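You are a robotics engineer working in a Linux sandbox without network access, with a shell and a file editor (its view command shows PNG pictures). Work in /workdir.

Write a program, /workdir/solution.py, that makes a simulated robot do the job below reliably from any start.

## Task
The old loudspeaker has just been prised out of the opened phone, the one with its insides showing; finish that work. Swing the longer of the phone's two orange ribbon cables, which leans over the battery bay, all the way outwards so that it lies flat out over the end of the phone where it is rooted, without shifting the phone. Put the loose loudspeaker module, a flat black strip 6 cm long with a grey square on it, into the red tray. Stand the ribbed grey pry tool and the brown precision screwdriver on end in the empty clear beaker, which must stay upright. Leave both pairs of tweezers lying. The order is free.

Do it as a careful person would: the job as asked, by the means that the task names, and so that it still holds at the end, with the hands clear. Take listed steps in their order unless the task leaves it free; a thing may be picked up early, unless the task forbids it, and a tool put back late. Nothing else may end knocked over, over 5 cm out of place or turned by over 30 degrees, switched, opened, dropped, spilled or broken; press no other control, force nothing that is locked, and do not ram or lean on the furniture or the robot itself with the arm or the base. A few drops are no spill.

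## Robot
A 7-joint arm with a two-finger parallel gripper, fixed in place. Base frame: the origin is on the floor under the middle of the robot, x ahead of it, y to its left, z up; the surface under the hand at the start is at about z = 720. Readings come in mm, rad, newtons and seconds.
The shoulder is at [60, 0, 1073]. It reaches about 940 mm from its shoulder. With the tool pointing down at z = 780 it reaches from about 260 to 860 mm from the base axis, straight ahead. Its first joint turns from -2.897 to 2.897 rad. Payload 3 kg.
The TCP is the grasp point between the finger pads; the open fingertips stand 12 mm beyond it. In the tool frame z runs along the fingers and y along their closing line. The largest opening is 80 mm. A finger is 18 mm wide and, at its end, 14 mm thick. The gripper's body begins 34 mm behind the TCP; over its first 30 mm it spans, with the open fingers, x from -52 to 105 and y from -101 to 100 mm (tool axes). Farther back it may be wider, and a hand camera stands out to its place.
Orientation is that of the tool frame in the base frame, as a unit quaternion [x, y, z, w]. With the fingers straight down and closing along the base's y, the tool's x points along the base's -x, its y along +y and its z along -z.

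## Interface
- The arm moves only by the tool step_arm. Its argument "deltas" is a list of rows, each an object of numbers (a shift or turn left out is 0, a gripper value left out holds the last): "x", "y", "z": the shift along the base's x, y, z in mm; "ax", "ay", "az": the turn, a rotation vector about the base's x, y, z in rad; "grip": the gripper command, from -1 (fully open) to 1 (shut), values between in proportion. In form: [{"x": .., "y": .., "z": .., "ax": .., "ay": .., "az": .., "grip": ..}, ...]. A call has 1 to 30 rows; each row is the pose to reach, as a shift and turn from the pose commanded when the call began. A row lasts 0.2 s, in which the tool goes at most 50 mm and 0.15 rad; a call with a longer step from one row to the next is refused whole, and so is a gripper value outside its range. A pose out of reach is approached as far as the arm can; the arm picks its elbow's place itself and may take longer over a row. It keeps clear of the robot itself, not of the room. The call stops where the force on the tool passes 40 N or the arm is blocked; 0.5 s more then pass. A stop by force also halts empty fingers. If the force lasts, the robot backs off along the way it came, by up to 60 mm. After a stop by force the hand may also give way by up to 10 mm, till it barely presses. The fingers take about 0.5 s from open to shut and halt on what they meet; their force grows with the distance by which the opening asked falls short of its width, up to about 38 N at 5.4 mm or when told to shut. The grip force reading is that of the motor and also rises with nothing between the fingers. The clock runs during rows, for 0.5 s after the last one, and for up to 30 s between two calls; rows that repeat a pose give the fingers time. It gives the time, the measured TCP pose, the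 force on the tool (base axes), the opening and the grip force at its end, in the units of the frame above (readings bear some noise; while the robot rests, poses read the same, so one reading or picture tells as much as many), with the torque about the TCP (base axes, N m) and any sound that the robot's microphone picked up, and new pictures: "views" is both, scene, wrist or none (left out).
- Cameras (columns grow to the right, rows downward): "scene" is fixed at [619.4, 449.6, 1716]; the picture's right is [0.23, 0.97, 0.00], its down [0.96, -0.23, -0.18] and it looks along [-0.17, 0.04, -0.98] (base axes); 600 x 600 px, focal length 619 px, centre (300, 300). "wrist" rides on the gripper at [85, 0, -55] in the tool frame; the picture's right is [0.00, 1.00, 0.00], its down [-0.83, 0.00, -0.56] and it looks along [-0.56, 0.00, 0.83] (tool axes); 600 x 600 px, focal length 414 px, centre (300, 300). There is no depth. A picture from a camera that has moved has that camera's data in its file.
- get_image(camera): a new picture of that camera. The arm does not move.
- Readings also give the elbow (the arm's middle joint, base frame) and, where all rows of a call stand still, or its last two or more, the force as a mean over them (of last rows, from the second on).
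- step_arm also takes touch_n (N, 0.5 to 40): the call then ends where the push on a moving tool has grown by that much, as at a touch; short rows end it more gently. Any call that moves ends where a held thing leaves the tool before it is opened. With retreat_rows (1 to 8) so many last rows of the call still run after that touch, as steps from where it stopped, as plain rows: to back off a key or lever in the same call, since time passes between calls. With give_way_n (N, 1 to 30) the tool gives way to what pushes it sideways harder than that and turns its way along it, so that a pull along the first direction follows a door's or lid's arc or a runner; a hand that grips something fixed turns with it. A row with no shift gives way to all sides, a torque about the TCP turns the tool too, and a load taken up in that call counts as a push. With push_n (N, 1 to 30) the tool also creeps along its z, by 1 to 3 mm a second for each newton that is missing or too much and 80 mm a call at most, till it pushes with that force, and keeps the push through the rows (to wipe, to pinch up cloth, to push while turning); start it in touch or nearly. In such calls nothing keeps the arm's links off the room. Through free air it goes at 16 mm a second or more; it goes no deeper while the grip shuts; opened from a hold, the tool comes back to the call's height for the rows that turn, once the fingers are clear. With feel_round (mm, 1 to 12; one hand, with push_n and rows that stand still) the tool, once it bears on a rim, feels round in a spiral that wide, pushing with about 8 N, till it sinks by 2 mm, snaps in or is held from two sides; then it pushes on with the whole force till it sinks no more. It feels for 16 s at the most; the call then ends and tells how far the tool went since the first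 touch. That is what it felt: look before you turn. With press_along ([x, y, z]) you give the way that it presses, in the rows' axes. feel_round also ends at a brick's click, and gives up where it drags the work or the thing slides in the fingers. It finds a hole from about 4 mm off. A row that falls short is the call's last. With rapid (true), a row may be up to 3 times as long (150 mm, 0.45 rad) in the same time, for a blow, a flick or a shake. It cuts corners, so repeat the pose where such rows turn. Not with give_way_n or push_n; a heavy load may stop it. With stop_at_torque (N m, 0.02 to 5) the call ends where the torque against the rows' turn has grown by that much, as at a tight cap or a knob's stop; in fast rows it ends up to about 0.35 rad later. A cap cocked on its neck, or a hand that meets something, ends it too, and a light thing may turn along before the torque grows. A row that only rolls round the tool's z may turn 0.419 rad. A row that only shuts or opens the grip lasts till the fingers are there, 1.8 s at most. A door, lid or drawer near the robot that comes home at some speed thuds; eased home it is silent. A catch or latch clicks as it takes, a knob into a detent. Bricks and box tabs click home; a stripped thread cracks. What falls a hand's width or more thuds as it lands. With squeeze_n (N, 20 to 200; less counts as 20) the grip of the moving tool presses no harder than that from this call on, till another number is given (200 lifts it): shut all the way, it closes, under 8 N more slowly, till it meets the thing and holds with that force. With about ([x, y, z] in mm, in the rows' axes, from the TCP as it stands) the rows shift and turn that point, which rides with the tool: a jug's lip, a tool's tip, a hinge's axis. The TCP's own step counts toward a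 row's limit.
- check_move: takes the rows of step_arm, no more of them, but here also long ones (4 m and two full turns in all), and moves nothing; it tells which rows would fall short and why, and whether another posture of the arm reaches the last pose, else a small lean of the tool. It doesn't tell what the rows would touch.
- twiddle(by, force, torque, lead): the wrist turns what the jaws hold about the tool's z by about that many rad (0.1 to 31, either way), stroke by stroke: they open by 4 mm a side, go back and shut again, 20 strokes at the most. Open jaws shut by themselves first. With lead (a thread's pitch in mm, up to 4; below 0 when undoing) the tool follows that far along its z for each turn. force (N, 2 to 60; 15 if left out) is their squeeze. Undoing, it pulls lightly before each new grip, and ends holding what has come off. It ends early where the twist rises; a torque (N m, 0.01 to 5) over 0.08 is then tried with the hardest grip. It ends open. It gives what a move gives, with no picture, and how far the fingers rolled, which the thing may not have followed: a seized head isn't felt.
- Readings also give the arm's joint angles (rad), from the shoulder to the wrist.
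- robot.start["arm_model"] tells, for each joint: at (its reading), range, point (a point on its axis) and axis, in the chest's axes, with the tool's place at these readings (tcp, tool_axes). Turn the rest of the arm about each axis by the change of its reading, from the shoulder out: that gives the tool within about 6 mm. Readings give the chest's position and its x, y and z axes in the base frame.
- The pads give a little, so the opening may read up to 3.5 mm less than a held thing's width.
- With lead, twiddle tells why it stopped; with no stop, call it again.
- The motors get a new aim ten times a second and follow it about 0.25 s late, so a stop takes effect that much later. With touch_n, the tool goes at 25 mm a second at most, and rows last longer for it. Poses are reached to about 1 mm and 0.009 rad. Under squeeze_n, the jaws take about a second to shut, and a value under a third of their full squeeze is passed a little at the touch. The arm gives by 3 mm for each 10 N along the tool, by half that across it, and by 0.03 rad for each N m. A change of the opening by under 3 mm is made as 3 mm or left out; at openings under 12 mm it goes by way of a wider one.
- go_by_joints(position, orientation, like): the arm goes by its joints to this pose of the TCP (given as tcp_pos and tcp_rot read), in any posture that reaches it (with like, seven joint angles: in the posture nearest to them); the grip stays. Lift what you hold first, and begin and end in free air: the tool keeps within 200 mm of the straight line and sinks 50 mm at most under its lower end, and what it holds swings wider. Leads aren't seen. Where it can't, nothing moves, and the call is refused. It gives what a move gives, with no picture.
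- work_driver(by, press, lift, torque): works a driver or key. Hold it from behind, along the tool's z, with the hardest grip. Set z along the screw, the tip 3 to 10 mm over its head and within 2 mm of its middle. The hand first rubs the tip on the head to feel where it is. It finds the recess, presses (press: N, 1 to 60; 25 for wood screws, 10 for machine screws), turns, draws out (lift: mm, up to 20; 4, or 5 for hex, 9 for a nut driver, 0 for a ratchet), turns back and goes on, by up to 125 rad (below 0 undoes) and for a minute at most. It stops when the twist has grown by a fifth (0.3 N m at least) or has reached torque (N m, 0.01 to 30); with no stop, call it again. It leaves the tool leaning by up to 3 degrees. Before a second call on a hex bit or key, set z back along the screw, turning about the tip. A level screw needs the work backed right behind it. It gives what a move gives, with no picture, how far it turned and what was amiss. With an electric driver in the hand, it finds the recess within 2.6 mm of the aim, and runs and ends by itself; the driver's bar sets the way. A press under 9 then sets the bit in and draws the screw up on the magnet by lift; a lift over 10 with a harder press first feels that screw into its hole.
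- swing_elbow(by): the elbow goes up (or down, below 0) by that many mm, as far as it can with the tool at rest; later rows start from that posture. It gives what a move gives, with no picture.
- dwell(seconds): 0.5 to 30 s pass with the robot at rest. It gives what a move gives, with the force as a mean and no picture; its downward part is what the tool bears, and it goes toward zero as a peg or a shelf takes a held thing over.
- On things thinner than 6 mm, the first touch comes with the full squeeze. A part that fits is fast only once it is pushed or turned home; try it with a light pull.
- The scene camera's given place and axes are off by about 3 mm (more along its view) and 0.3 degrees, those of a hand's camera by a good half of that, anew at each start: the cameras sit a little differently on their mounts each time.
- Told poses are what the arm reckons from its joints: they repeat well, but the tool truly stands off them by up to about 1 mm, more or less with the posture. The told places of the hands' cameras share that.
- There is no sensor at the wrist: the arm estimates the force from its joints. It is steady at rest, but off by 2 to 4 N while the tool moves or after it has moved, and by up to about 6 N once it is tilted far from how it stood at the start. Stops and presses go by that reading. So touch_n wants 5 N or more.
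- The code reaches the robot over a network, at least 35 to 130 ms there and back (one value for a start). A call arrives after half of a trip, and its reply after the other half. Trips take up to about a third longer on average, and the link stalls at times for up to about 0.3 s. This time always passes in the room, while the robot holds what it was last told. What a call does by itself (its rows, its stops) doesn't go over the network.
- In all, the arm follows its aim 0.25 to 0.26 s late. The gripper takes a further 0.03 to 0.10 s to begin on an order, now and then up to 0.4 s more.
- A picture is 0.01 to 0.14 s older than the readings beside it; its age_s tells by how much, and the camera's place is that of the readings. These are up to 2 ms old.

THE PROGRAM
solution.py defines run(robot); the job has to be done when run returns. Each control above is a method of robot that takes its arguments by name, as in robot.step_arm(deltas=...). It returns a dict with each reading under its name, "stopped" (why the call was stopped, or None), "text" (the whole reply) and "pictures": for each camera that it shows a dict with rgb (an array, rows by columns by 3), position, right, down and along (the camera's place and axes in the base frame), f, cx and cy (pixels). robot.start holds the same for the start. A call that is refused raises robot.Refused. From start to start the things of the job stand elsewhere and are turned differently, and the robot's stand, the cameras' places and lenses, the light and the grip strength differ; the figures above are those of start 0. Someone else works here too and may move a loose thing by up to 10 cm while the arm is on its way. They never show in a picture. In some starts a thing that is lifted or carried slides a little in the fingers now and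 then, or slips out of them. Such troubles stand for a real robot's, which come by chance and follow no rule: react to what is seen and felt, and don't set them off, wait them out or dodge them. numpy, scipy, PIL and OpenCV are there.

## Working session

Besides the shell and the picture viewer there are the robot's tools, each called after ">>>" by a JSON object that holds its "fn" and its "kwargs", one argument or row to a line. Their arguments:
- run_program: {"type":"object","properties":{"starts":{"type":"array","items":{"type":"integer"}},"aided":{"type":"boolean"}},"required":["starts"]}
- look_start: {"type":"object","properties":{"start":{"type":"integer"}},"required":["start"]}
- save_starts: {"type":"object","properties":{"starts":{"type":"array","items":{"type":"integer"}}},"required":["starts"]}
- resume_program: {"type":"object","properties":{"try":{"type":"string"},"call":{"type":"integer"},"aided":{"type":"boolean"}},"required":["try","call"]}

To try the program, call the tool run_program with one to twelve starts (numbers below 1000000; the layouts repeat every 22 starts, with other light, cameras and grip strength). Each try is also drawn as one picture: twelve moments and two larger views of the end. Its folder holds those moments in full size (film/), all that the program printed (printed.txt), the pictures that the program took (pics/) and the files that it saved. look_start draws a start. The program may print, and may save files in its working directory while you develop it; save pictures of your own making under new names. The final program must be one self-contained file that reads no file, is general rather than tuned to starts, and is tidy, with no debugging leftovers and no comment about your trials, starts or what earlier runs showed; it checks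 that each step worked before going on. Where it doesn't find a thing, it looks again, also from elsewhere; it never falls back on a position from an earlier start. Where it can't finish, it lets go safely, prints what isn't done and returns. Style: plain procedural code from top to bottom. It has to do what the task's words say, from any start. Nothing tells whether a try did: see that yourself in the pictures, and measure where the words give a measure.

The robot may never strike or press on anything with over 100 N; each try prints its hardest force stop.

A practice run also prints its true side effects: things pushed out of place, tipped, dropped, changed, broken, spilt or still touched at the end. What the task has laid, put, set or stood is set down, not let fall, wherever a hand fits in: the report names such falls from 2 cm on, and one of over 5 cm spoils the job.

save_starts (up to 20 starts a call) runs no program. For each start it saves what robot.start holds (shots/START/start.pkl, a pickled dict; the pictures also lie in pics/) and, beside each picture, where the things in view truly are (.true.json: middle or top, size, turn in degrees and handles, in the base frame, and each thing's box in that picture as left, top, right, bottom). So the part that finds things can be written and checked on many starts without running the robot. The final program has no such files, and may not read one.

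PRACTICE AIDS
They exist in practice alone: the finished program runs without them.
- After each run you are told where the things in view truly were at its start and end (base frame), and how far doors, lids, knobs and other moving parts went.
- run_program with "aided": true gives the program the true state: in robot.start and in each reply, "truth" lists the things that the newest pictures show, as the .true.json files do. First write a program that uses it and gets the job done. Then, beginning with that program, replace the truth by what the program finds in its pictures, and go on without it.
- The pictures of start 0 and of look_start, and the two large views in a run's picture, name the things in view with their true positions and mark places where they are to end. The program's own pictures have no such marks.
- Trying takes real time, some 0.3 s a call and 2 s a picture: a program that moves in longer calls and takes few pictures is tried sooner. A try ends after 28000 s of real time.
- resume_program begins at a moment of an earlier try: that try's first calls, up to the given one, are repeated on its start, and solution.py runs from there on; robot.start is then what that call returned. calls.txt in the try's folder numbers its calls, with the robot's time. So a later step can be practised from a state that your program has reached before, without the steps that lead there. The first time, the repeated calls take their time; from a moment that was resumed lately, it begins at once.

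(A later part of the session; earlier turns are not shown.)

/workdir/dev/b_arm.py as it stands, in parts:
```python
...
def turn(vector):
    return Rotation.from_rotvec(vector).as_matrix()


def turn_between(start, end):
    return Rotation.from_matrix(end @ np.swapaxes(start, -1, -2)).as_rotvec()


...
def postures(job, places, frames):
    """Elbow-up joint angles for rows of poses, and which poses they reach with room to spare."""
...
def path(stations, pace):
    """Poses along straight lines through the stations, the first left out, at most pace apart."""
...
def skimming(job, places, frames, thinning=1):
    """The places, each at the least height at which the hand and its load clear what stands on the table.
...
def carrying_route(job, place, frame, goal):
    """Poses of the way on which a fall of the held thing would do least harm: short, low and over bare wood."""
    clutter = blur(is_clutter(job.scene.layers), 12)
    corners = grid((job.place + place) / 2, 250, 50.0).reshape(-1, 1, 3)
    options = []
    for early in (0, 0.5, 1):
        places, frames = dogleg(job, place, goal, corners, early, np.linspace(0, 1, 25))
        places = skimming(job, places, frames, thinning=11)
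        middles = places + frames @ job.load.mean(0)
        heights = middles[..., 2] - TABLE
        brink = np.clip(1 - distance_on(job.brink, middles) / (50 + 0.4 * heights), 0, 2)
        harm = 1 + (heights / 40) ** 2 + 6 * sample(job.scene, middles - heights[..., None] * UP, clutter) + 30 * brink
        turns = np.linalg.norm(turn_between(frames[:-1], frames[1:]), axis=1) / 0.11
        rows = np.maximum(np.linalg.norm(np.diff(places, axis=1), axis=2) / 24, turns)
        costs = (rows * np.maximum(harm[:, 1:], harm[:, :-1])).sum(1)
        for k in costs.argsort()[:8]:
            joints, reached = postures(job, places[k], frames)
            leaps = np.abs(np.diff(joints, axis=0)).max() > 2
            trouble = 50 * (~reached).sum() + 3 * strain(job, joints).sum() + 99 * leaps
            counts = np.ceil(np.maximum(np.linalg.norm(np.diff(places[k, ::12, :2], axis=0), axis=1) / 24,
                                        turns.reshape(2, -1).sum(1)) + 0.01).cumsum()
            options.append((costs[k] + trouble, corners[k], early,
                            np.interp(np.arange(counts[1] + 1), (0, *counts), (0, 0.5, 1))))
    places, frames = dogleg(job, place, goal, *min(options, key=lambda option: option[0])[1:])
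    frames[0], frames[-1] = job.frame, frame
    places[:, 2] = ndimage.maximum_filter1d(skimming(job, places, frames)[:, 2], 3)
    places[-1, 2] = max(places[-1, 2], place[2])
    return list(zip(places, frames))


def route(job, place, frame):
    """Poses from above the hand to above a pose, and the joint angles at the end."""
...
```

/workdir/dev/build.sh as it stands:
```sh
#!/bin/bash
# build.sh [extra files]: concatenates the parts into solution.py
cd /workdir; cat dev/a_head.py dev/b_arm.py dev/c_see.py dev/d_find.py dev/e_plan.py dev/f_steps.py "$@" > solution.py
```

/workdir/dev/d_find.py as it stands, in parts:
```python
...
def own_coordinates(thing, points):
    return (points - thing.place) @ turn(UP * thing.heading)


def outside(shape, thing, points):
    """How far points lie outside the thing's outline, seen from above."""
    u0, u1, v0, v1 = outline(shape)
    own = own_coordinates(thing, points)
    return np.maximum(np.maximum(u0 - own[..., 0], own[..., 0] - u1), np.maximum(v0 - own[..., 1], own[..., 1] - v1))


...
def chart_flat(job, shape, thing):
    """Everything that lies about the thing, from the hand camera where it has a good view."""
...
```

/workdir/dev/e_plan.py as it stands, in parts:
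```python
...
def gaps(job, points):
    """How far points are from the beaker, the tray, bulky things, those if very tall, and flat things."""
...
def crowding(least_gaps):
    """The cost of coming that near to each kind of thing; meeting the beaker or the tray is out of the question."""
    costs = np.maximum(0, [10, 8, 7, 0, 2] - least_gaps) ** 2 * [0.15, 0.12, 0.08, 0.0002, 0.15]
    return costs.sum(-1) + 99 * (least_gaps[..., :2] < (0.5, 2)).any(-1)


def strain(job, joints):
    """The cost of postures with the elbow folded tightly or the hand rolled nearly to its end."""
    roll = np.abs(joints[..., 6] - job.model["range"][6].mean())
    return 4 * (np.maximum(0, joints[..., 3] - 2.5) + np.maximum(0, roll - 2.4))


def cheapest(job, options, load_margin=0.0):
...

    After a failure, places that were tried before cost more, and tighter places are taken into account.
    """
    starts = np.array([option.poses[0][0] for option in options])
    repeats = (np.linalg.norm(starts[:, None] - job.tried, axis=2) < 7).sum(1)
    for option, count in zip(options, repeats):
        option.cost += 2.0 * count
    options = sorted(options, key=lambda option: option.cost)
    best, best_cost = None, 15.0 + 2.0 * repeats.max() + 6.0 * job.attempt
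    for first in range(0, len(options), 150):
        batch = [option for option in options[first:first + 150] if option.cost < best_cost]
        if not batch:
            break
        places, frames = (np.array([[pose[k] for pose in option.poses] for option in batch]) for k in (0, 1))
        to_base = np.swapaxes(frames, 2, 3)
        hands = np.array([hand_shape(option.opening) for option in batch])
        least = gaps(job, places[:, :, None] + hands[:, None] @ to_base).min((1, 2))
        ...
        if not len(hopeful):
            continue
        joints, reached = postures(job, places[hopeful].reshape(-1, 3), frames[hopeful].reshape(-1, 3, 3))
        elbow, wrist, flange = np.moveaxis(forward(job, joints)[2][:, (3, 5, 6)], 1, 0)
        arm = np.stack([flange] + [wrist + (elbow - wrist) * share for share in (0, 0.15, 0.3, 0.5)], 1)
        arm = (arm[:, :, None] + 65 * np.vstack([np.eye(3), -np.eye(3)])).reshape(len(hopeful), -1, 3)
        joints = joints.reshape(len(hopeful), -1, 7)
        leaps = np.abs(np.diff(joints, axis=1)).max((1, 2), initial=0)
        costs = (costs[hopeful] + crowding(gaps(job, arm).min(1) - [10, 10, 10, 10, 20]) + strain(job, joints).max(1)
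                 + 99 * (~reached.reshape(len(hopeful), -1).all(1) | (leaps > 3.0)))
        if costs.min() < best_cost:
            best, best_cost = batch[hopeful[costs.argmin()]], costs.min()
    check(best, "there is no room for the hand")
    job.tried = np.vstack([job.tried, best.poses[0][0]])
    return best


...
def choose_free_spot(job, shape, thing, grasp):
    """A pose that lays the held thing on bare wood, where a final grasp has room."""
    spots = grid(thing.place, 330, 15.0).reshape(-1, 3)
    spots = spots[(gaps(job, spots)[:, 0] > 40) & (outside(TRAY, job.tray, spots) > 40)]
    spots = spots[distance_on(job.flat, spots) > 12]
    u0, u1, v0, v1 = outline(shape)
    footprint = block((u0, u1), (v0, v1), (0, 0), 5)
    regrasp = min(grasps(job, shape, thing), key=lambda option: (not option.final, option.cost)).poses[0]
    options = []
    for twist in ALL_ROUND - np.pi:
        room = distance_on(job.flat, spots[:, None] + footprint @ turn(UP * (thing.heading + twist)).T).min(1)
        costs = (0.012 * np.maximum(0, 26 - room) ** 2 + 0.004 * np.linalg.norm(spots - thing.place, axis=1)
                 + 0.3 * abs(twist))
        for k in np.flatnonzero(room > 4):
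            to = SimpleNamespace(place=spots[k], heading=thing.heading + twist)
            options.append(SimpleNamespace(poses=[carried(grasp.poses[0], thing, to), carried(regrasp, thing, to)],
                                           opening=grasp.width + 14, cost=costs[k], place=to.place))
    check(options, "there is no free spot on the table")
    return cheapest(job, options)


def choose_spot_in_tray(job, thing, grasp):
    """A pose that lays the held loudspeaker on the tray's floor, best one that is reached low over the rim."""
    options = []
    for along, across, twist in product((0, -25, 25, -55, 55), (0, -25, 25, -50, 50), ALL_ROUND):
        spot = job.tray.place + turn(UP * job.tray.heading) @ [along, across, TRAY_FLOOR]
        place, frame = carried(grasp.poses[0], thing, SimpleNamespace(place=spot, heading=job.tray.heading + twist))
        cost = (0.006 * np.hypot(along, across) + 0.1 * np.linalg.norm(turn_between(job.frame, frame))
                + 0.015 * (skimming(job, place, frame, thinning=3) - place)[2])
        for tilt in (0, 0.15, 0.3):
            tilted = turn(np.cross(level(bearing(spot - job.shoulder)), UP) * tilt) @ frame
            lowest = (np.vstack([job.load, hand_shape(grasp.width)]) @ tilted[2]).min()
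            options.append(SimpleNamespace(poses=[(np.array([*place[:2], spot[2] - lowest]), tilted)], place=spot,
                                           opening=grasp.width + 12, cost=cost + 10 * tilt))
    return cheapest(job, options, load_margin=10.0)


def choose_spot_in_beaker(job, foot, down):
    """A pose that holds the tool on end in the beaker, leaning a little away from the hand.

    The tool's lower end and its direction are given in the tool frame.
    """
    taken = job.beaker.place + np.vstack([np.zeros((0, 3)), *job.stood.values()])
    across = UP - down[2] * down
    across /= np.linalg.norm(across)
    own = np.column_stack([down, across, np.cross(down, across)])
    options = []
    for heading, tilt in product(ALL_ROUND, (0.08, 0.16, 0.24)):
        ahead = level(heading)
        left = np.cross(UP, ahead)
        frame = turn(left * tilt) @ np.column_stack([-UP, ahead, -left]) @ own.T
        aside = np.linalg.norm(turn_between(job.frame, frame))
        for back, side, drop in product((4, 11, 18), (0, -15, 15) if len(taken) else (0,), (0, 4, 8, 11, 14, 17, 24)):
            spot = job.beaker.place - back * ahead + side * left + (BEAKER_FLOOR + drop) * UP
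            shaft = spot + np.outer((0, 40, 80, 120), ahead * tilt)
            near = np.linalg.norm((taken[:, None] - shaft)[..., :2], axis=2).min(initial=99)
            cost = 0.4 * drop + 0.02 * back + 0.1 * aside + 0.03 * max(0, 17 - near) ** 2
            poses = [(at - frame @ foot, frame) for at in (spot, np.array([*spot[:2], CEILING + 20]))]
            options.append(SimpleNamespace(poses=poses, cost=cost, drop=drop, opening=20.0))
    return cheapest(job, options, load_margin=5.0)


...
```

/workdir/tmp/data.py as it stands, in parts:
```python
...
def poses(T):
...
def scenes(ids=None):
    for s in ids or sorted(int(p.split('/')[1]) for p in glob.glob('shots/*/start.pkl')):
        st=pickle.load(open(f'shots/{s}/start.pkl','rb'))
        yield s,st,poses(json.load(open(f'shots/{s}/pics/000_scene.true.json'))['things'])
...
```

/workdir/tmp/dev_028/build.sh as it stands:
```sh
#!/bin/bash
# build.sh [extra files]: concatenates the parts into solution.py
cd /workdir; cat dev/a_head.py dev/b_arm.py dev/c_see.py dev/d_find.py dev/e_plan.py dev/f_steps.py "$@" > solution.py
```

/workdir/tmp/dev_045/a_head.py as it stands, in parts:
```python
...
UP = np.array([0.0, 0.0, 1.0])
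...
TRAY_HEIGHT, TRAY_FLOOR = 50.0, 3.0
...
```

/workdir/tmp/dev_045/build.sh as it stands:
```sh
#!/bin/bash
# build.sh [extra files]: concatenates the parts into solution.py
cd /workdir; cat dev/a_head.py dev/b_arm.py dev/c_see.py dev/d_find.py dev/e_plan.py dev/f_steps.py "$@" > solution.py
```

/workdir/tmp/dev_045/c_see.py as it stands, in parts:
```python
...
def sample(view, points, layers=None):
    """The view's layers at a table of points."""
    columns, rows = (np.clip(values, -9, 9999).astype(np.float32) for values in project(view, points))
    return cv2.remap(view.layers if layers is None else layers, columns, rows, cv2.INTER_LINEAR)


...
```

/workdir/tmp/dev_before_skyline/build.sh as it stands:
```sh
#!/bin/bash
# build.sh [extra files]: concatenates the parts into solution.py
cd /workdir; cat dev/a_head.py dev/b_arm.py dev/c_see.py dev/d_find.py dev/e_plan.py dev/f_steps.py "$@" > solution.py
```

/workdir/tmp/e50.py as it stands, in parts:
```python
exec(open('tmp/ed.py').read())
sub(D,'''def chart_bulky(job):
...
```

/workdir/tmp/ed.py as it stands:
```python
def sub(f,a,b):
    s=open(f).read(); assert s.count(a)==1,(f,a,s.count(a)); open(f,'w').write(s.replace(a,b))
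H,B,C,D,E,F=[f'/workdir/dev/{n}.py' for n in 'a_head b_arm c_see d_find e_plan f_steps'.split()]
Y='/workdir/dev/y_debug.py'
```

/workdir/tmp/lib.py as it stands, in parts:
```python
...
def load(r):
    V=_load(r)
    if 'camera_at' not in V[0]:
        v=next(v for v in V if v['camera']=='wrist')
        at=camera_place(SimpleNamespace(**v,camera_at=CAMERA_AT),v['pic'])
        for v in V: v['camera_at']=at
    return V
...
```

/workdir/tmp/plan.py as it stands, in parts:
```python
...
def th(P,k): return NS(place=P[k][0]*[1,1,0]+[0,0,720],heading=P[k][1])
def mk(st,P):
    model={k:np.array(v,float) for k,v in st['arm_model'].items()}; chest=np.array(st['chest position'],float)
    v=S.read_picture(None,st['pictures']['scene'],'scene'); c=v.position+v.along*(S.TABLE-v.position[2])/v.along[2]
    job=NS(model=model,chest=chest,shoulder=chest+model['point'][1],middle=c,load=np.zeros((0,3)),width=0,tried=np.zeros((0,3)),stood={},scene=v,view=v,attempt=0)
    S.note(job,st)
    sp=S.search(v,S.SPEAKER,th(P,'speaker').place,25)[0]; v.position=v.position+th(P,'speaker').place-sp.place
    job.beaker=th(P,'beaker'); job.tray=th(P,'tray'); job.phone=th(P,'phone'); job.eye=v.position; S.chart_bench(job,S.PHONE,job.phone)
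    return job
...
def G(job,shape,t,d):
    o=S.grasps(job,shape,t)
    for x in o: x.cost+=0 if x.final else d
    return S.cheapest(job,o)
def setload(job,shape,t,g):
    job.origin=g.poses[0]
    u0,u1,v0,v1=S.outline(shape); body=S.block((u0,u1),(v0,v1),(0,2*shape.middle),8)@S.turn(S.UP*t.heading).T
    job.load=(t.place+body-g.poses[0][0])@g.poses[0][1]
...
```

View /workdir/tmp/b.png

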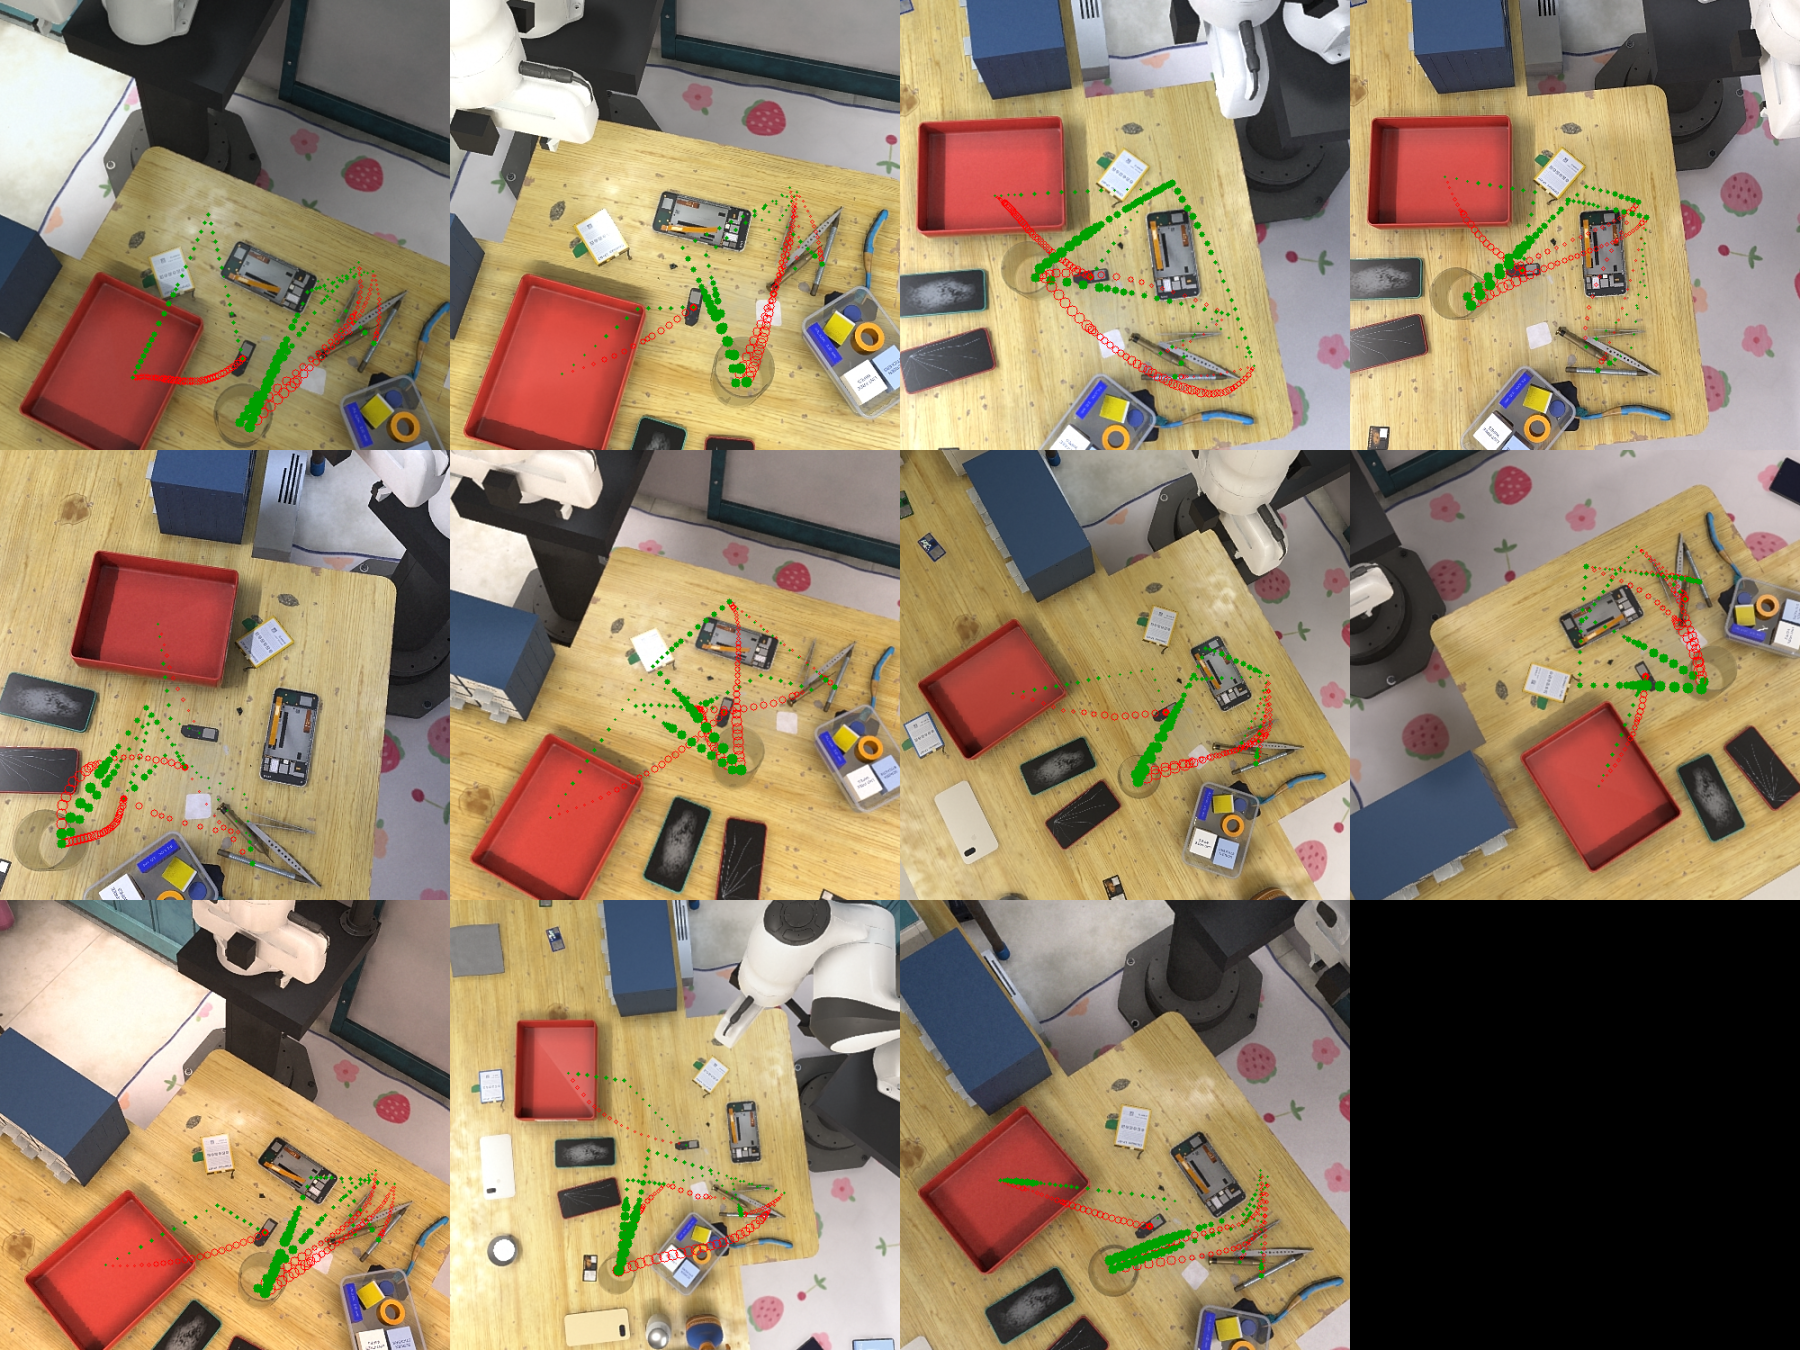

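```bash
cd /workdir; python3 - <<'EOF'
exec(open('tmp/ed.py').read())
sub(B,'''        harm = 1 + (heights / 40) ** 2 + 6 * sample(job.scene, middles - heights[..., None] * UP, clutter) + 30 * brink
''','''        below = sample(job.scene, middles - heights[..., None] * UP, clutter)
        harm = 1 + (heights / 40) ** 2 + below * (12 + 0.2 * heights) + 30 * brink
''')
EOF
dev/build.sh;  (python3 tmp/routes3.py "range(0,11)" tmp/a.png > tmp/ra.txt &  python3 tmp/routes3.py "range(11,22)" tmp/b.png > tmp/rb.txt; wait); cat tmp/ra.txt tmp/rb.txt | sed -E 's#[0-9/]+>##g'; python3 - <<'EOF'
import json,glob
for t in json.load(open(glob.glob('/workdir/shots/0/pics/*scene.true.json')[0])):
    if 'cable' in t['name'] or 'phone' in t['name']: print(t)
EOF
```

```text
0 tray 10/0/0/0/0 | relay 9/0/0/0/0 | driver 26/17/11/0/0 | relay 16/4/0/0/0 | pry 31/24/16/0/0
1 tray 15/0/0/0/0 | relay 19/0/0/0/0 | driver 34/34/14/0/0 | relay 17/6/0/0/0 | pry 33/24/14/0/0
2 tray 23/4/0/0/0 | relay 8/5/0/0/0 | driver 20/15/9/0/0 | relay 15/11/5/0/0 | pry 24/23/16/0/0
3 tray 18/4/3/4/0 | relay 12/0/0/0/0 | driver 28/18/14/0/0 | relay 18/5/0/0/0 | pry 28/26/12/0/0
4 tray 20/14/0/5/0 | relay 9/0/0/0/0 | driver 22/15/9/0/0 | relay 15/4/0/0/0 | pry 25/19/11/0/0
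5 relay 11/0/0/0/0 | tray 15/0/0/0/0 | relay 25/4/0/0/0 | driver 24/24/13/0/0 | relay 16/6/0/0/0 | pry 33/33/22/0/0
6 tray 10/0/0/0/0 | relay 10/0/0/0/0 | driver 27/18/13/0/0 | relay 17/5/3/0/0 | pry 30/27/19/0/0
7 tray 25/5/0/0/0 | relay 7/5/0/0/0 | driver 20/16/9/0/0 | relay 19/6/0/0/0 | pry 27/27/17/0/0
8 tray 20/0/0/0/0 | relay 8/7/0/0/0 | driver 20/15/9/0/0 | relay 19/7/0/0/0 | pry 26/26/13/0/0
9 tray 22/0/0/0/0 | relay 7/0/0/0/0 | driver 18/17/9/0/0 | relay 14/5/0/0/0 | pry 29/28/13/0/0
10 tray 21/11/3/0/0 | relay 10/9/0/0/0 | driver 20/16/9/0/0 | relay 16/5/0/0/0 | pry 32/32/18/0/0
tray [[20.0, 17.1, 8.5, 4.9, 0.0], [18.1, 3.5, 0.5, 0.8, 0.0]]
relay [[17.0, 8.0, 3.0, 0.0, 0.0], [13.8, 4.1, 0.3, 0.0, 0.0]]
driver [[25.5, 22.5, 19.2, 0.0, 0.0], [23.5, 18.6, 10.8, 0.0, 0.0]]
pry [[30.5, 27.0, 20.6, 0.0, 0.0], [28.9, 26.3, 15.5, 0.0, 0.0]]
11 tray 38/21/12/9/0 | relay 10/0/0/0/0 | driver 24/17/11/0/0 | relay 15/4/0/0/0 | pry 29/23/15/0/0
12 tray 15/0/0/0/0 | relay 10/0/0/0/0 | driver 31/24/15/0/0 | relay 15/4/0/0/0 | pry 25/19/12/0/0
13 tray 26/6/0/3/0 | relay 7/0/0/0/0 | driver 22/21/11/0/0 | relay 14/4/0/0/0 | pry 47/45/34/0/0
14 tray 16/0/0/0/0 | relay 15/0/0/0/0 | driver 25/24/13/0/0 | relay 16/4/0/0/0 | pry 29/28/11/0/0
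15 tray 11/0/0/0/0 | relay 15/6/4/0/0 | driver 23/16/9/0/0 | relay 13/4/0/0/0 | pry 25/24/13/0/0
16 tray 21/0/0/2/0 | relay 15/14/3/0/0 | driver 22/21/9/0/0 | relay 16/5/0/0/0 | pry 28/26/12/0/0
17 tray 18/0/0/3/0 | relay 11/0/0/0/0 | driver 25/14/10/0/0 | relay 15/4/0/0/0 | pry 31/29/20/0/0
18 tray 17/0/0/0/0 | relay 9/0/0/0/0 | driver 29/20/14/0/0 | relay 21/6/0/0/0 | pry 36/28/16/0/0
19 tray 18/0/0/2/0 | relay 10/0/0/0/0 | driver 22/15/9/0/0 | relay 15/4/0/0/0 | pry 28/23/14/0/0
20 tray 17/0/0/3/0 | relay 10/0/0/0/0 | driver 18/15/9/0/0 | relay 16/4/0/0/0 | pry 34/21/14/0/0
21 tray 29/18/7/15/0 | relay 9/0/0/0/0 | driver 27/18/13/0/0 | relay 17/4/0/0/0 | pry 28/21/15/0/0
tray [[26.7, 22.3, 14.3, 8.7, 0.0], [20.5, 4.1, 1.7, 3.4, 0.0]]
relay [[15.4, 5.1, 0.9, 0.0, 0.0], [13.4, 3.0, 0.3, 0.0, 0.0]]
driver [[26.5, 21.7, 17.3, 0.0, 0.0], [24.4, 18.6, 11.2, 0.0, 0.0]]
pry [[32.8, 28.3, 21.6, 0.0, 0.0], [30.9, 26.1, 16.0, 0.0, 0.0]]Traceback (most recent call last):
  File "<stdin>", line 3, in <module>
TypeError: string indices must be integers, not 'str'
```

View /workdir/tmp/b.png

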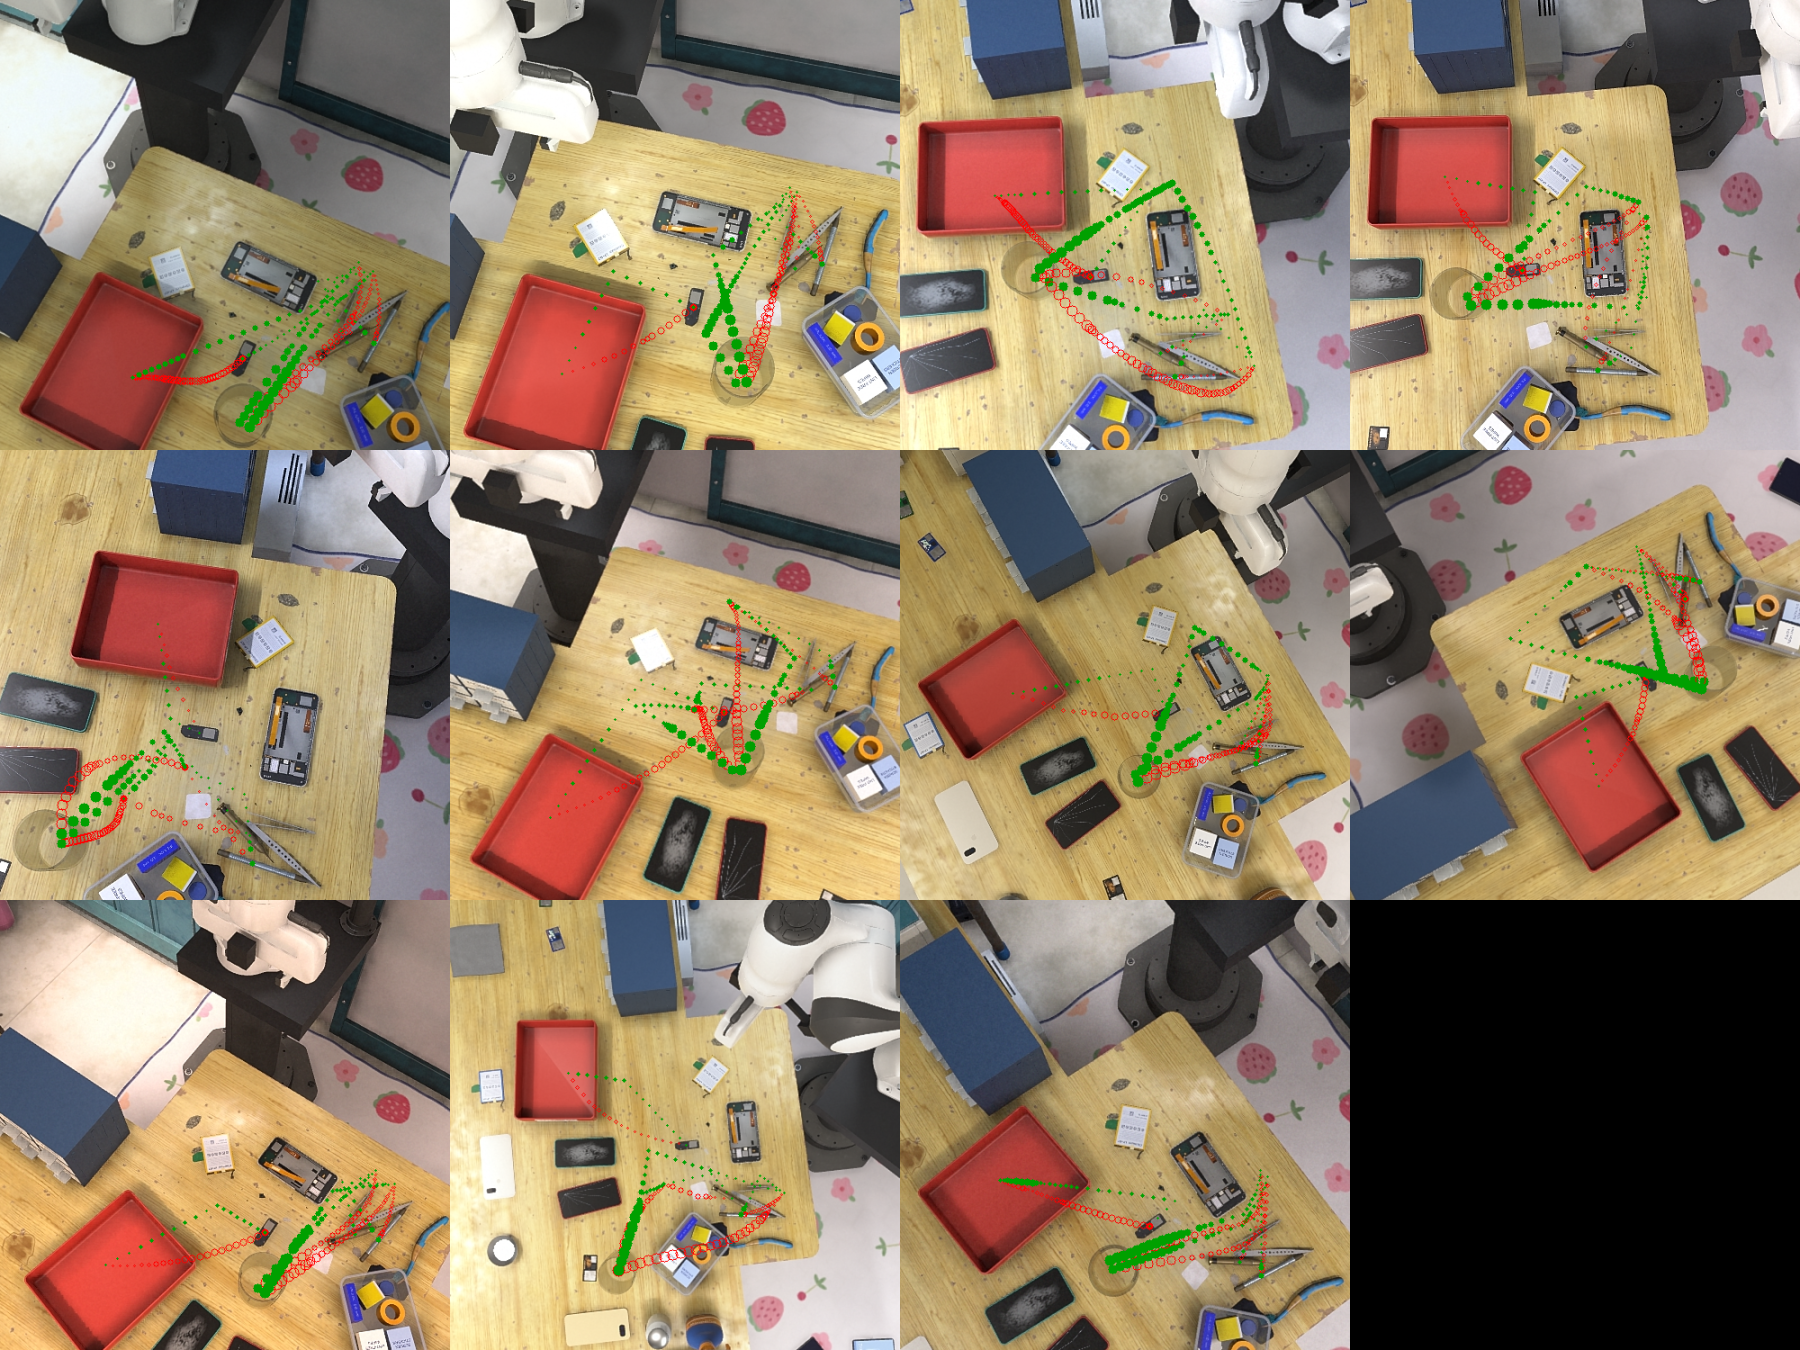

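```bash
cd /workdir; python3 - <<'EOF'
exec(open('tmp/ed.py').read())
sub(E,'''        costs = (costs[hopeful] + crowding(gaps(job, arm).min(1) - [10, 10, 10, 10, 20]) + strain(job, joints).max(1)
                 + 99 * (~reached.reshape(len(hopeful), -1).all(1) | (leaps > 3.0)))
''','''        carry = 0.4 * np.abs(joints[:, 0] - job.joints).max(1) * bool(job.width)
        costs = (costs[hopeful] + crowding(gaps(job, arm).min(1) - [10, 10, 10, 10, 20]) + strain(job, joints).max(1)
                 + carry + 99 * (~reached.reshape(len(hopeful), -1).all(1) | (leaps > 3.0)))
''')
sub(E,'''        cost = (0.006 * np.hypot(along, across) + 0.1 * np.linalg.norm(turn_between(job.frame, frame))
                + 0.015 * (skimming(job, place, frame, thinning=3) - place)[2])
''','''        fall = (skimming(job, place, frame, thinning=3) - place)[2]
        cost = 0.006 * np.hypot(along, across) + 0.015 * fall + 1.5 * (fall > TRAY_HEIGHT + 4)
''')
sub(E,'''        aside = np.linalg.norm(turn_between(job.frame, frame))
''','')
sub(E,'''0.02 * back + 0.1 * aside + ''','''0.02 * back + ''')
sub(E,'''        costs = (0.012 * np.maximum(0, 26 - room) ** 2 + 0.004 * np.linalg.norm(spots - thing.place, axis=1)
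                 + 0.3 * abs(twist))
''','''        costs = (0.012 * np.maximum(0, 26 - room) ** 2 + 0.004 * np.linalg.norm(spots - thing.place, axis=1)
                 + 0.1 * abs(twist))
''')
sub(E,'''    best, best_cost = None, 15.0 + 2.0''','''    best, best_cost = None, 16.0 + 2.0''')
EOF
dev/build.sh;  (python3 tmp/routes3.py "range(0,11)" tmp/a.png > tmp/ra.txt &  python3 tmp/routes3.py "range(11,22)" tmp/b.png > tmp/rb.txt; wait); cat tmp/ra.txt tmp/rb.txt | sed -E 's#[0-9/]+>##g'; python3 - <<'EOF'
import json,glob
d=json.load(open(glob.glob('/workdir/shots/0/pics/*scene.true.json')[0]))
for k,v in d.items():
    if isinstance(v,list):
        for t in v:
            if isinstance(t,dict) and ('cable' in t['name'] or 'phone' in t['name']): print(t)
EOF
```

```text
0 tray 10/0/0/0/0 | relay 9/0/0/0/0 | driver 31/22/10/0/0 | relay 16/4/0/0/0 | pry 30/22/12/0/0
1 tray 15/0/0/0/0 | relay 19/0/0/0/0 | driver 34/34/14/0/0 | relay 17/6/0/0/0 | pry 32/22/15/0/0
2 tray 21/4/0/0/0 | relay 9/8/0/0/0 | driver 24/19/9/0/0 | relay 15/11/5/0/0 | pry 26/25/12/0/0
3 tray 18/6/0/4/0 | relay 7/0/0/0/0 | driver 20/19/9/0/0 | relay 16/4/0/0/0 | pry 28/23/10/0/0
4 tray 20/14/0/5/0 | relay 9/0/0/0/0 | driver 27/18/13/0/0 | relay 15/4/0/0/0 | pry 30/21/12/0/0
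5 relay 11/0/0/0/0 | tray 15/5/0/2/0 | relay 21/8/0/0/0 | driver 25/25/13/0/0 | relay 16/6/0/0/0 | pry 33/33/22/0/0
6 tray 10/0/0/0/0 | relay 10/0/0/0/0 | driver 30/21/12/0/0 | relay 16/5/0/0/0 | pry 29/20/12/0/0
7 tray 25/5/0/0/0 | relay 12/8/0/0/0 | driver 24/23/10/0/0 | relay 19/6/0/0/0 | pry 37/34/18/0/0
8 tray 23/0/0/0/0 | relay 9/9/0/0/0 | driver 24/19/9/0/0 | relay 15/11/6/0/0 | pry 26/25/11/0/0
9 tray 22/0/0/0/0 | relay 7/0/0/0/0 | driver 19/18/12/0/0 | relay 14/5/0/0/0 | pry 32/32/16/0/0
10 tray 21/11/3/0/0 | relay 10/9/0/0/0 | driver 26/22/10/0/0 | relay 25/22/18/0/0 | pry 24/23/12/0/0
tray [[18.5, 16.1, 7.5, 4.5, 0.0], [18.2, 4.1, 0.3, 1.0, 0.0]]
relay [[16.5, 9.1, 4.3, 0.0, 0.0], [13.8, 5.5, 1.3, 0.0, 0.0]]
driver [[24.5, 22.0, 18.5, 0.0, 0.0], [25.8, 21.8, 11.0, 0.0, 0.0]]
pry [[29.2, 25.9, 19.9, 0.0, 0.0], [29.7, 25.5, 13.8, 0.0, 0.0]]
11 tray 29/6/3/0/0 | relay 10/0/0/0/0 | driver 32/23/12/0/0 | relay 15/4/0/0/0 | pry 29/21/14/0/0
12 tray 17/0/0/1/0 | relay 10/0/0/0/0 | driver 42/33/18/0/0 | relay 15/4/0/0/0 | pry 28/19/13/0/0
13 tray 26/6/0/3/0 | relay 7/0/0/0/0 | driver 16/13/11/0/0 | relay 14/4/0/0/0 | pry 24/20/11/0/0
14 tray 16/0/0/0/0 | relay 15/0/0/0/0 | driver 25/23/12/0/0 | relay 16/4/0/0/0 | pry 28/27/11/0/0
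15 tray 11/0/0/0/0 | relay 15/6/4/0/0 | driver 28/25/9/0/0 | relay 13/4/0/0/0 | pry 23/21/10/0/0
16 tray 21/0/0/2/0 | relay 15/14/3/0/0 | driver 29/29/10/0/0 | relay 16/5/0/0/0 | pry 29/28/12/0/0
17 tray 18/0/0/3/0 | relay 14/10/6/0/0 | driver 30/28/14/0/0 | relay 15/4/0/0/0 | pry 28/21/11/0/0
18 tray 17/0/0/0/0 | relay 9/0/0/0/0 | driver 30/20/14/0/0 | relay 21/6/0/0/0 | pry 31/23/14/0/0
19 tray 18/0/0/2/0 | relay 10/0/0/0/0 | driver 27/19/11/0/0 | relay 15/4/0/0/0 | pry 27/20/13/0/0
20 tray 17/0/0/3/0 | relay 10/0/0/0/0 | driver 22/18/10/0/0 | relay 16/4/0/0/0 | pry 30/22/12/0/0
21 tray 29/18/7/15/0 | relay 9/0/0/0/0 | driver 29/19/11/0/0 | relay 17/4/0/0/0 | pry 30/21/12/0/0
tray [[23.7, 19.4, 12.5, 7.7, 0.0], [19.9, 2.7, 0.9, 2.6, 0.0]]
relay [[15.4, 5.7, 1.4, 0.0, 0.0], [13.5, 3.5, 0.6, 0.0, 0.0]]
driver [[27.2, 23.1, 17.9, 0.0, 0.0], [28.2, 22.7, 12.0, 0.0, 0.0]]
pry [[29.5, 24.6, 17.0, 0.0, 0.0], [27.9, 22.1, 12.1, 0.0, 0.0]]
{'name': 'wide orange flat cable', 'centre': [421.0, 450.0, 734.0], 'moves': 'turns', 'axis': [-0.99, -0.13, 0.0], 'pivot': [421.0, 433.0, 727.0], 'now': 158.0, 'shut_open': [0.0, 180.0], 'box': [264, 287, 284, 297]}
{'name': 'old phone battery pull tab', 'centre': [486.0, 306.0, 722.0], 'moves': 'turns', 'axis': [-0.71, -0.7, 0.0], 'pivot': [477.0, 312.0, 724.0], 'now': -9.0, 'shut_open': [-9.0, 180.0], 'box': [189, 343, 204, 360]}
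{'name': 'old phone battery', 'centre': [458.0, 334.0, 722.0], 'size': [81.0, 58.0, 4.0], 'yaw': -136.0, 'tilt': 0, 'foot_top_z': [720.0, 724.0], 'box': [178, 303, 240, 359]}
{'name': 'old phone battery lead', 'centre': [480.0, 385.0, 723.0], 'moves': 'turns', 'axis': [0.7, -0.71, 0.0], 'pivot': [487.0, 363.0, 723.0], 'now': -0.1, 'shut_open': [-10.0, 170.0]}
```

```bash
cd /workdir; python3 - <<'EOF'
exec(open('tmp/ed.py').read())
sub(E,'''        carry = 0.4 * np.abs(joints[:, 0] - job.joints).max(1) * bool(job.width)
''','''        carry = 0.7 * np.maximum(0, np.abs(joints[:, 0] - job.joints).max(1) - 2) * bool(job.width)
''')
sub(E,'''        cost = 0.006 * np.hypot(along, across) + 0.015 * fall + 1.5 * (fall > TRAY_HEIGHT + 4)
''','''        cost = (0.006 * np.hypot(along, across) + 0.1 * np.linalg.norm(turn_between(job.frame, frame))
                + 0.015 * fall + 1.5 * (fall > TRAY_HEIGHT + 4))
''')
sub(E,'''        frame = turn(left * tilt) @ np.column_stack([-UP, ahead, -left]) @ own.T
''','''        frame = turn(left * tilt) @ np.column_stack([-UP, ahead, -left]) @ own.T
        aside = np.linalg.norm(turn_between(job.frame, frame))
''')
sub(E,'''0.02 * back + 0.03 *''','''0.02 * back + 0.15 * aside + 0.03 *''')
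sub(E,'''                 + 0.1 * abs(twist))''','''                 + 0.3 * abs(twist))''')
EOF
dev/build.sh;  (python3 tmp/routes3.py "range(0,11)" tmp/a.png > tmp/ra.txt &  python3 tmp/routes3.py "range(11,22)" tmp/b.png > tmp/rb.txt; wait); cat tmp/ra.txt tmp/rb.txt | sed -E 's#[0-9/]+>##g'
cat > tmp/t21.py <<'EOF'
import sys; sys.path.insert(0,'tmp')
from plan import *
np.set_printoptions(precision=2)
for s,st,P in scenes([21,3,4,17,20]):
    job=mk(st,P); shape=S.SPEAKER; t=th(P,'speaker'); job.flat=S.chart_flat(job,shape,t)
    g=G(job,shape,t,3); setload(job,shape,t,g); p,f=g.poses[-1]; job.origin=p,f; job.place,job.frame=p+25*S.UP,f; job.width=job.opening=g.width
    job.joints=S.postures(job,job.place[None],f[None])[0][0]; job.flat=S.NOTHING
    o=S.choose_spot_in_tray(job,t,g); pp,ff=o.poses[0]
    q=S.postures(job,pp[None],ff[None])[0][0]
    way=S.route(job,pp+30*S.UP,ff)[0]
    print(s,'grasp z',f[:,2],job.joints,'\n  end',ff[:,2],q,'cost',o.cost,S.own_coordinates(job.tray,pp), 'tray r',np.linalg.norm(job.tray.place[:2]-job.shoulder[:2]))
    print('  ',[(int((p+job.load@f.T)[:,2].min()-720),int(S.outside(S.TRAY,job.tray,p))) for p,f in way])
EOF
python3 tmp/t21.py
```

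```text
0 tray 10/0/0/0/0 | relay 9/0/0/0/0 | driver 29/20/10/0/0 | relay 16/4/0/0/0 | pry 30/22/12/0/0
1 tray 15/0/0/0/0 | relay 19/0/0/0/0 | driver 34/34/14/0/0 | relay 17/6/0/0/0 | pry 32/22/15/0/0
2 tray 23/4/0/0/0 | relay 8/5/0/0/0 | driver 20/15/9/0/0 | relay 15/11/5/0/0 | pry 24/23/16/0/0
3 tray 28/4/0/0/0 | relay 12/0/0/0/0 | driver 29/20/10/0/0 | relay 18/5/0/0/0 | pry 28/26/12/0/0
4 tray 20/14/0/5/0 | relay 9/0/0/0/0 | driver 27/20/12/0/0 | relay 15/4/0/0/0 | pry 28/21/12/0/0
5 relay 11/0/0/0/0 | tray 15/0/0/0/0 | relay 21/8/0/0/0 | driver 25/25/13/0/0 | relay 16/6/0/0/0 | pry 33/33/22/0/0
6 tray 10/0/0/0/0 | relay 10/0/0/0/0 | driver 29/21/13/0/0 | relay 17/5/3/0/0 | pry 28/21/12/0/0
7 tray 25/5/0/0/0 | relay 7/5/0/0/0 | driver 25/19/10/0/0 | relay 19/6/0/0/0 | pry 37/34/18/0/0
8 tray 20/0/0/0/0 | relay 8/7/0/0/0 | driver 20/15/9/0/0 | relay 19/7/0/0/0 | pry 26/26/13/0/0
9 tray 22/0/0/0/0 | relay 7/0/0/0/0 | driver 18/17/9/0/0 | relay 14/5/0/0/0 | pry 29/28/13/0/0
10 tray 21/11/3/0/0 | relay 10/9/0/0/0 | driver 20/16/9/0/0 | relay 16/5/0/0/0 | pry 32/32/18/0/0
tray [[19.6, 16.6, 8.2, 4.7, 0.0], [19.0, 3.5, 0.3, 0.5, 0.0]]
relay [[17.0, 8.0, 2.5, 0.0, 0.0], [13.6, 4.3, 0.3, 0.0, 0.0]]
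driver [[25.3, 21.5, 18.5, 0.0, 0.0], [25.1, 20.2, 10.7, 0.0, 0.0]]
pry [[30.3, 27.1, 19.0, 0.0, 0.0], [29.7, 26.2, 14.8, 0.0, 0.0]]
11 tray 29/6/3/0/0 | relay 10/0/0/0/0 | driver 29/21/12/0/0 | relay 15/4/0/0/0 | pry 27/20/12/0/0
12 tray 15/0/0/0/0 | relay 10/0/0/0/0 | driver 29/21/12/0/0 | relay 15/4/0/0/0 | pry 27/20/13/0/0
13 tray 26/6/0/3/0 | relay 7/0/0/0/0 | driver 22/21/11/0/0 | relay 14/4/0/0/0 | pry 24/20/11/0/0
14 tray 16/0/0/0/0 | relay 15/0/0/0/0 | driver 25/23/11/0/0 | relay 16/4/0/0/0 | pry 28/28/15/0/0
15 tray 11/0/0/0/0 | relay 15/6/4/0/0 | driver 23/16/9/0/0 | relay 13/4/0/0/0 | pry 25/24/13/0/0
16 tray 21/0/0/2/0 | relay 15/14/3/0/0 | driver 24/24/10/0/0 | relay 16/5/0/0/0 | pry 28/28/13/0/0
17 tray 18/0/0/3/0 | relay 11/0/0/0/0 | driver 30/21/9/0/0 | relay 15/4/0/0/0 | pry 33/30/24/0/0
18 tray 17/0/0/0/0 | relay 9/0/0/0/0 | driver 29/20/14/0/0 | relay 19/5/0/0/0 | pry 34/30/14/0/0
19 tray 18/0/0/2/0 | relay 10/0/0/0/0 | driver 27/20/12/0/0 | relay 15/4/0/0/0 | pry 28/21/11/0/0
20 tray 17/0/0/3/0 | relay 10/0/0/0/0 | driver 18/15/9/0/0 | relay 16/4/0/0/0 | pry 34/21/14/0/0
21 tray 29/18/7/15/0 | relay 9/0/0/0/0 | driver 27/18/10/0/0 | relay 17/4/0/0/0 | pry 28/21/11/0/0
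tray [[23.8, 19.3, 12.0, 7.5, 0.0], [19.7, 2.7, 0.9, 2.5, 0.0]]
relay [[15.3, 5.1, 0.9, 0.0, 0.0], [13.3, 3.0, 0.3, 0.0, 0.0]]
driver [[26.1, 20.9, 15.5, 0.0, 0.0], [25.7, 20.0, 10.8, 0.0, 0.0]]
pry [[28.7, 24.4, 17.6, 0.0, 0.0], [28.7, 23.9, 13.7, 0.0, 0.0]]
21 grasp z [ 0.34  0.   -0.94] [ 0.85  1.02 -0.03  1.37 -0.45  0.56  1.2 ] 
  end [-0.04  0.34 -0.94] [ 0.37  1.17  0.02  1.1   0.44  0.82 -1.59] cost 0.7225516081914556 [ 0.   22.8  17.35] tray r 781.3735406321359
   [(43, 120), (43, 119), (43, 117), (41, 116), (43, 101), (45, 87), (45, 72), (48, 57), (54, 43), (54, 28), (55, 13), (55, 0), (55, -15), (55, -29), (55, -44), (30, -59), (129, -73), (130, -88), (131, -86), (47, -72)]
3 grasp z [-0.  0. -1.] [ 0.88  0.94  0.    1.46 -0.    0.74  0.88] 
  end [ 0.  0. -1.] [ 0.82  1.   -0.33  1.49  0.42  0.73  1.96] cost 0.569060949687467 [ 0. 24. 15.] tray r 686.3984411404209
   [(89, 105), (89, 86), (89, 68), (57, 82), (54, 97), (30, 112), (30, 127), (30, 142), (30, 157), (30, 171), (47, 186), (47, 201), (47, 178), (47, 155), (47, 132), (47, 109), (54, 86), (55, 63), (55, 40), (55, 17), (55, -5), (55, -28), (54, -51), (30, -74), (30, -73), (33, -70)]
4 grasp z [ 0.17  0.   -0.98] [ 0.77  0.77 -0.02  1.84 -0.27  0.42  1.  ] 
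  end [ 0.01 -0.17 -0.98] [ 0.66  0.88 -0.24  1.68  0.05  0.67  1.96] cost 0.7050983156715123 [ -0.   -23.41  16.38] tray r 645.5334615649293
   [(44, 128), (44, 130), (44, 133), (43, 135), (30, 138), (30, 123), (88, 108), (91, 93), (91, 78), (92, 63), (92, 48), (92, 33), (92, 18), (92, 3), (92, -11), (84, -26), (84, -41), (84, -56), (63, -71)]
17 grasp z [-0.  0. -1.] [0.81 0.88 0.   1.57 0.   0.68 0.81] 
  end [ 0.14  0.06 -0.99] [ 0.4   1.26 -0.    0.95  0.    0.78  0.8 ] cost 2.157274607151834 [ 25.   -25.    19.06] tray r 819.5415913789855
   [(42, 147), (42, 149), (42, 156), (42, 164), (42, 172), (39, 151), (39, 130), (39, 110), (38, 89), (52, 69), (54, 48), (54, 28), (55, 7), (55, -12), (55, -33), (54, -50), (30, -60), (32, -69)]
20 grasp z [-0. -0. -1.] [ 1.04  0.61 -0.    2.13 -0.    0.4   0.26] 
  end [ 0.11  0.1  -0.99] [ 0.7   1.35 -0.    0.78  0.    0.87  0.02] cost 2.065471975511966 [ -0.   -25.    19.31] tray r 839.4195732766779
   [(30, 217), (30, 202), (30, 187), (30, 172), (30, 157), (30, 142), (30, 126), (30, 111), (30, 96), (30, 81), (54, 66), (54, 43), (55, 20), (55, -1), (55, -24), (54, -47), (33, -69)]
```

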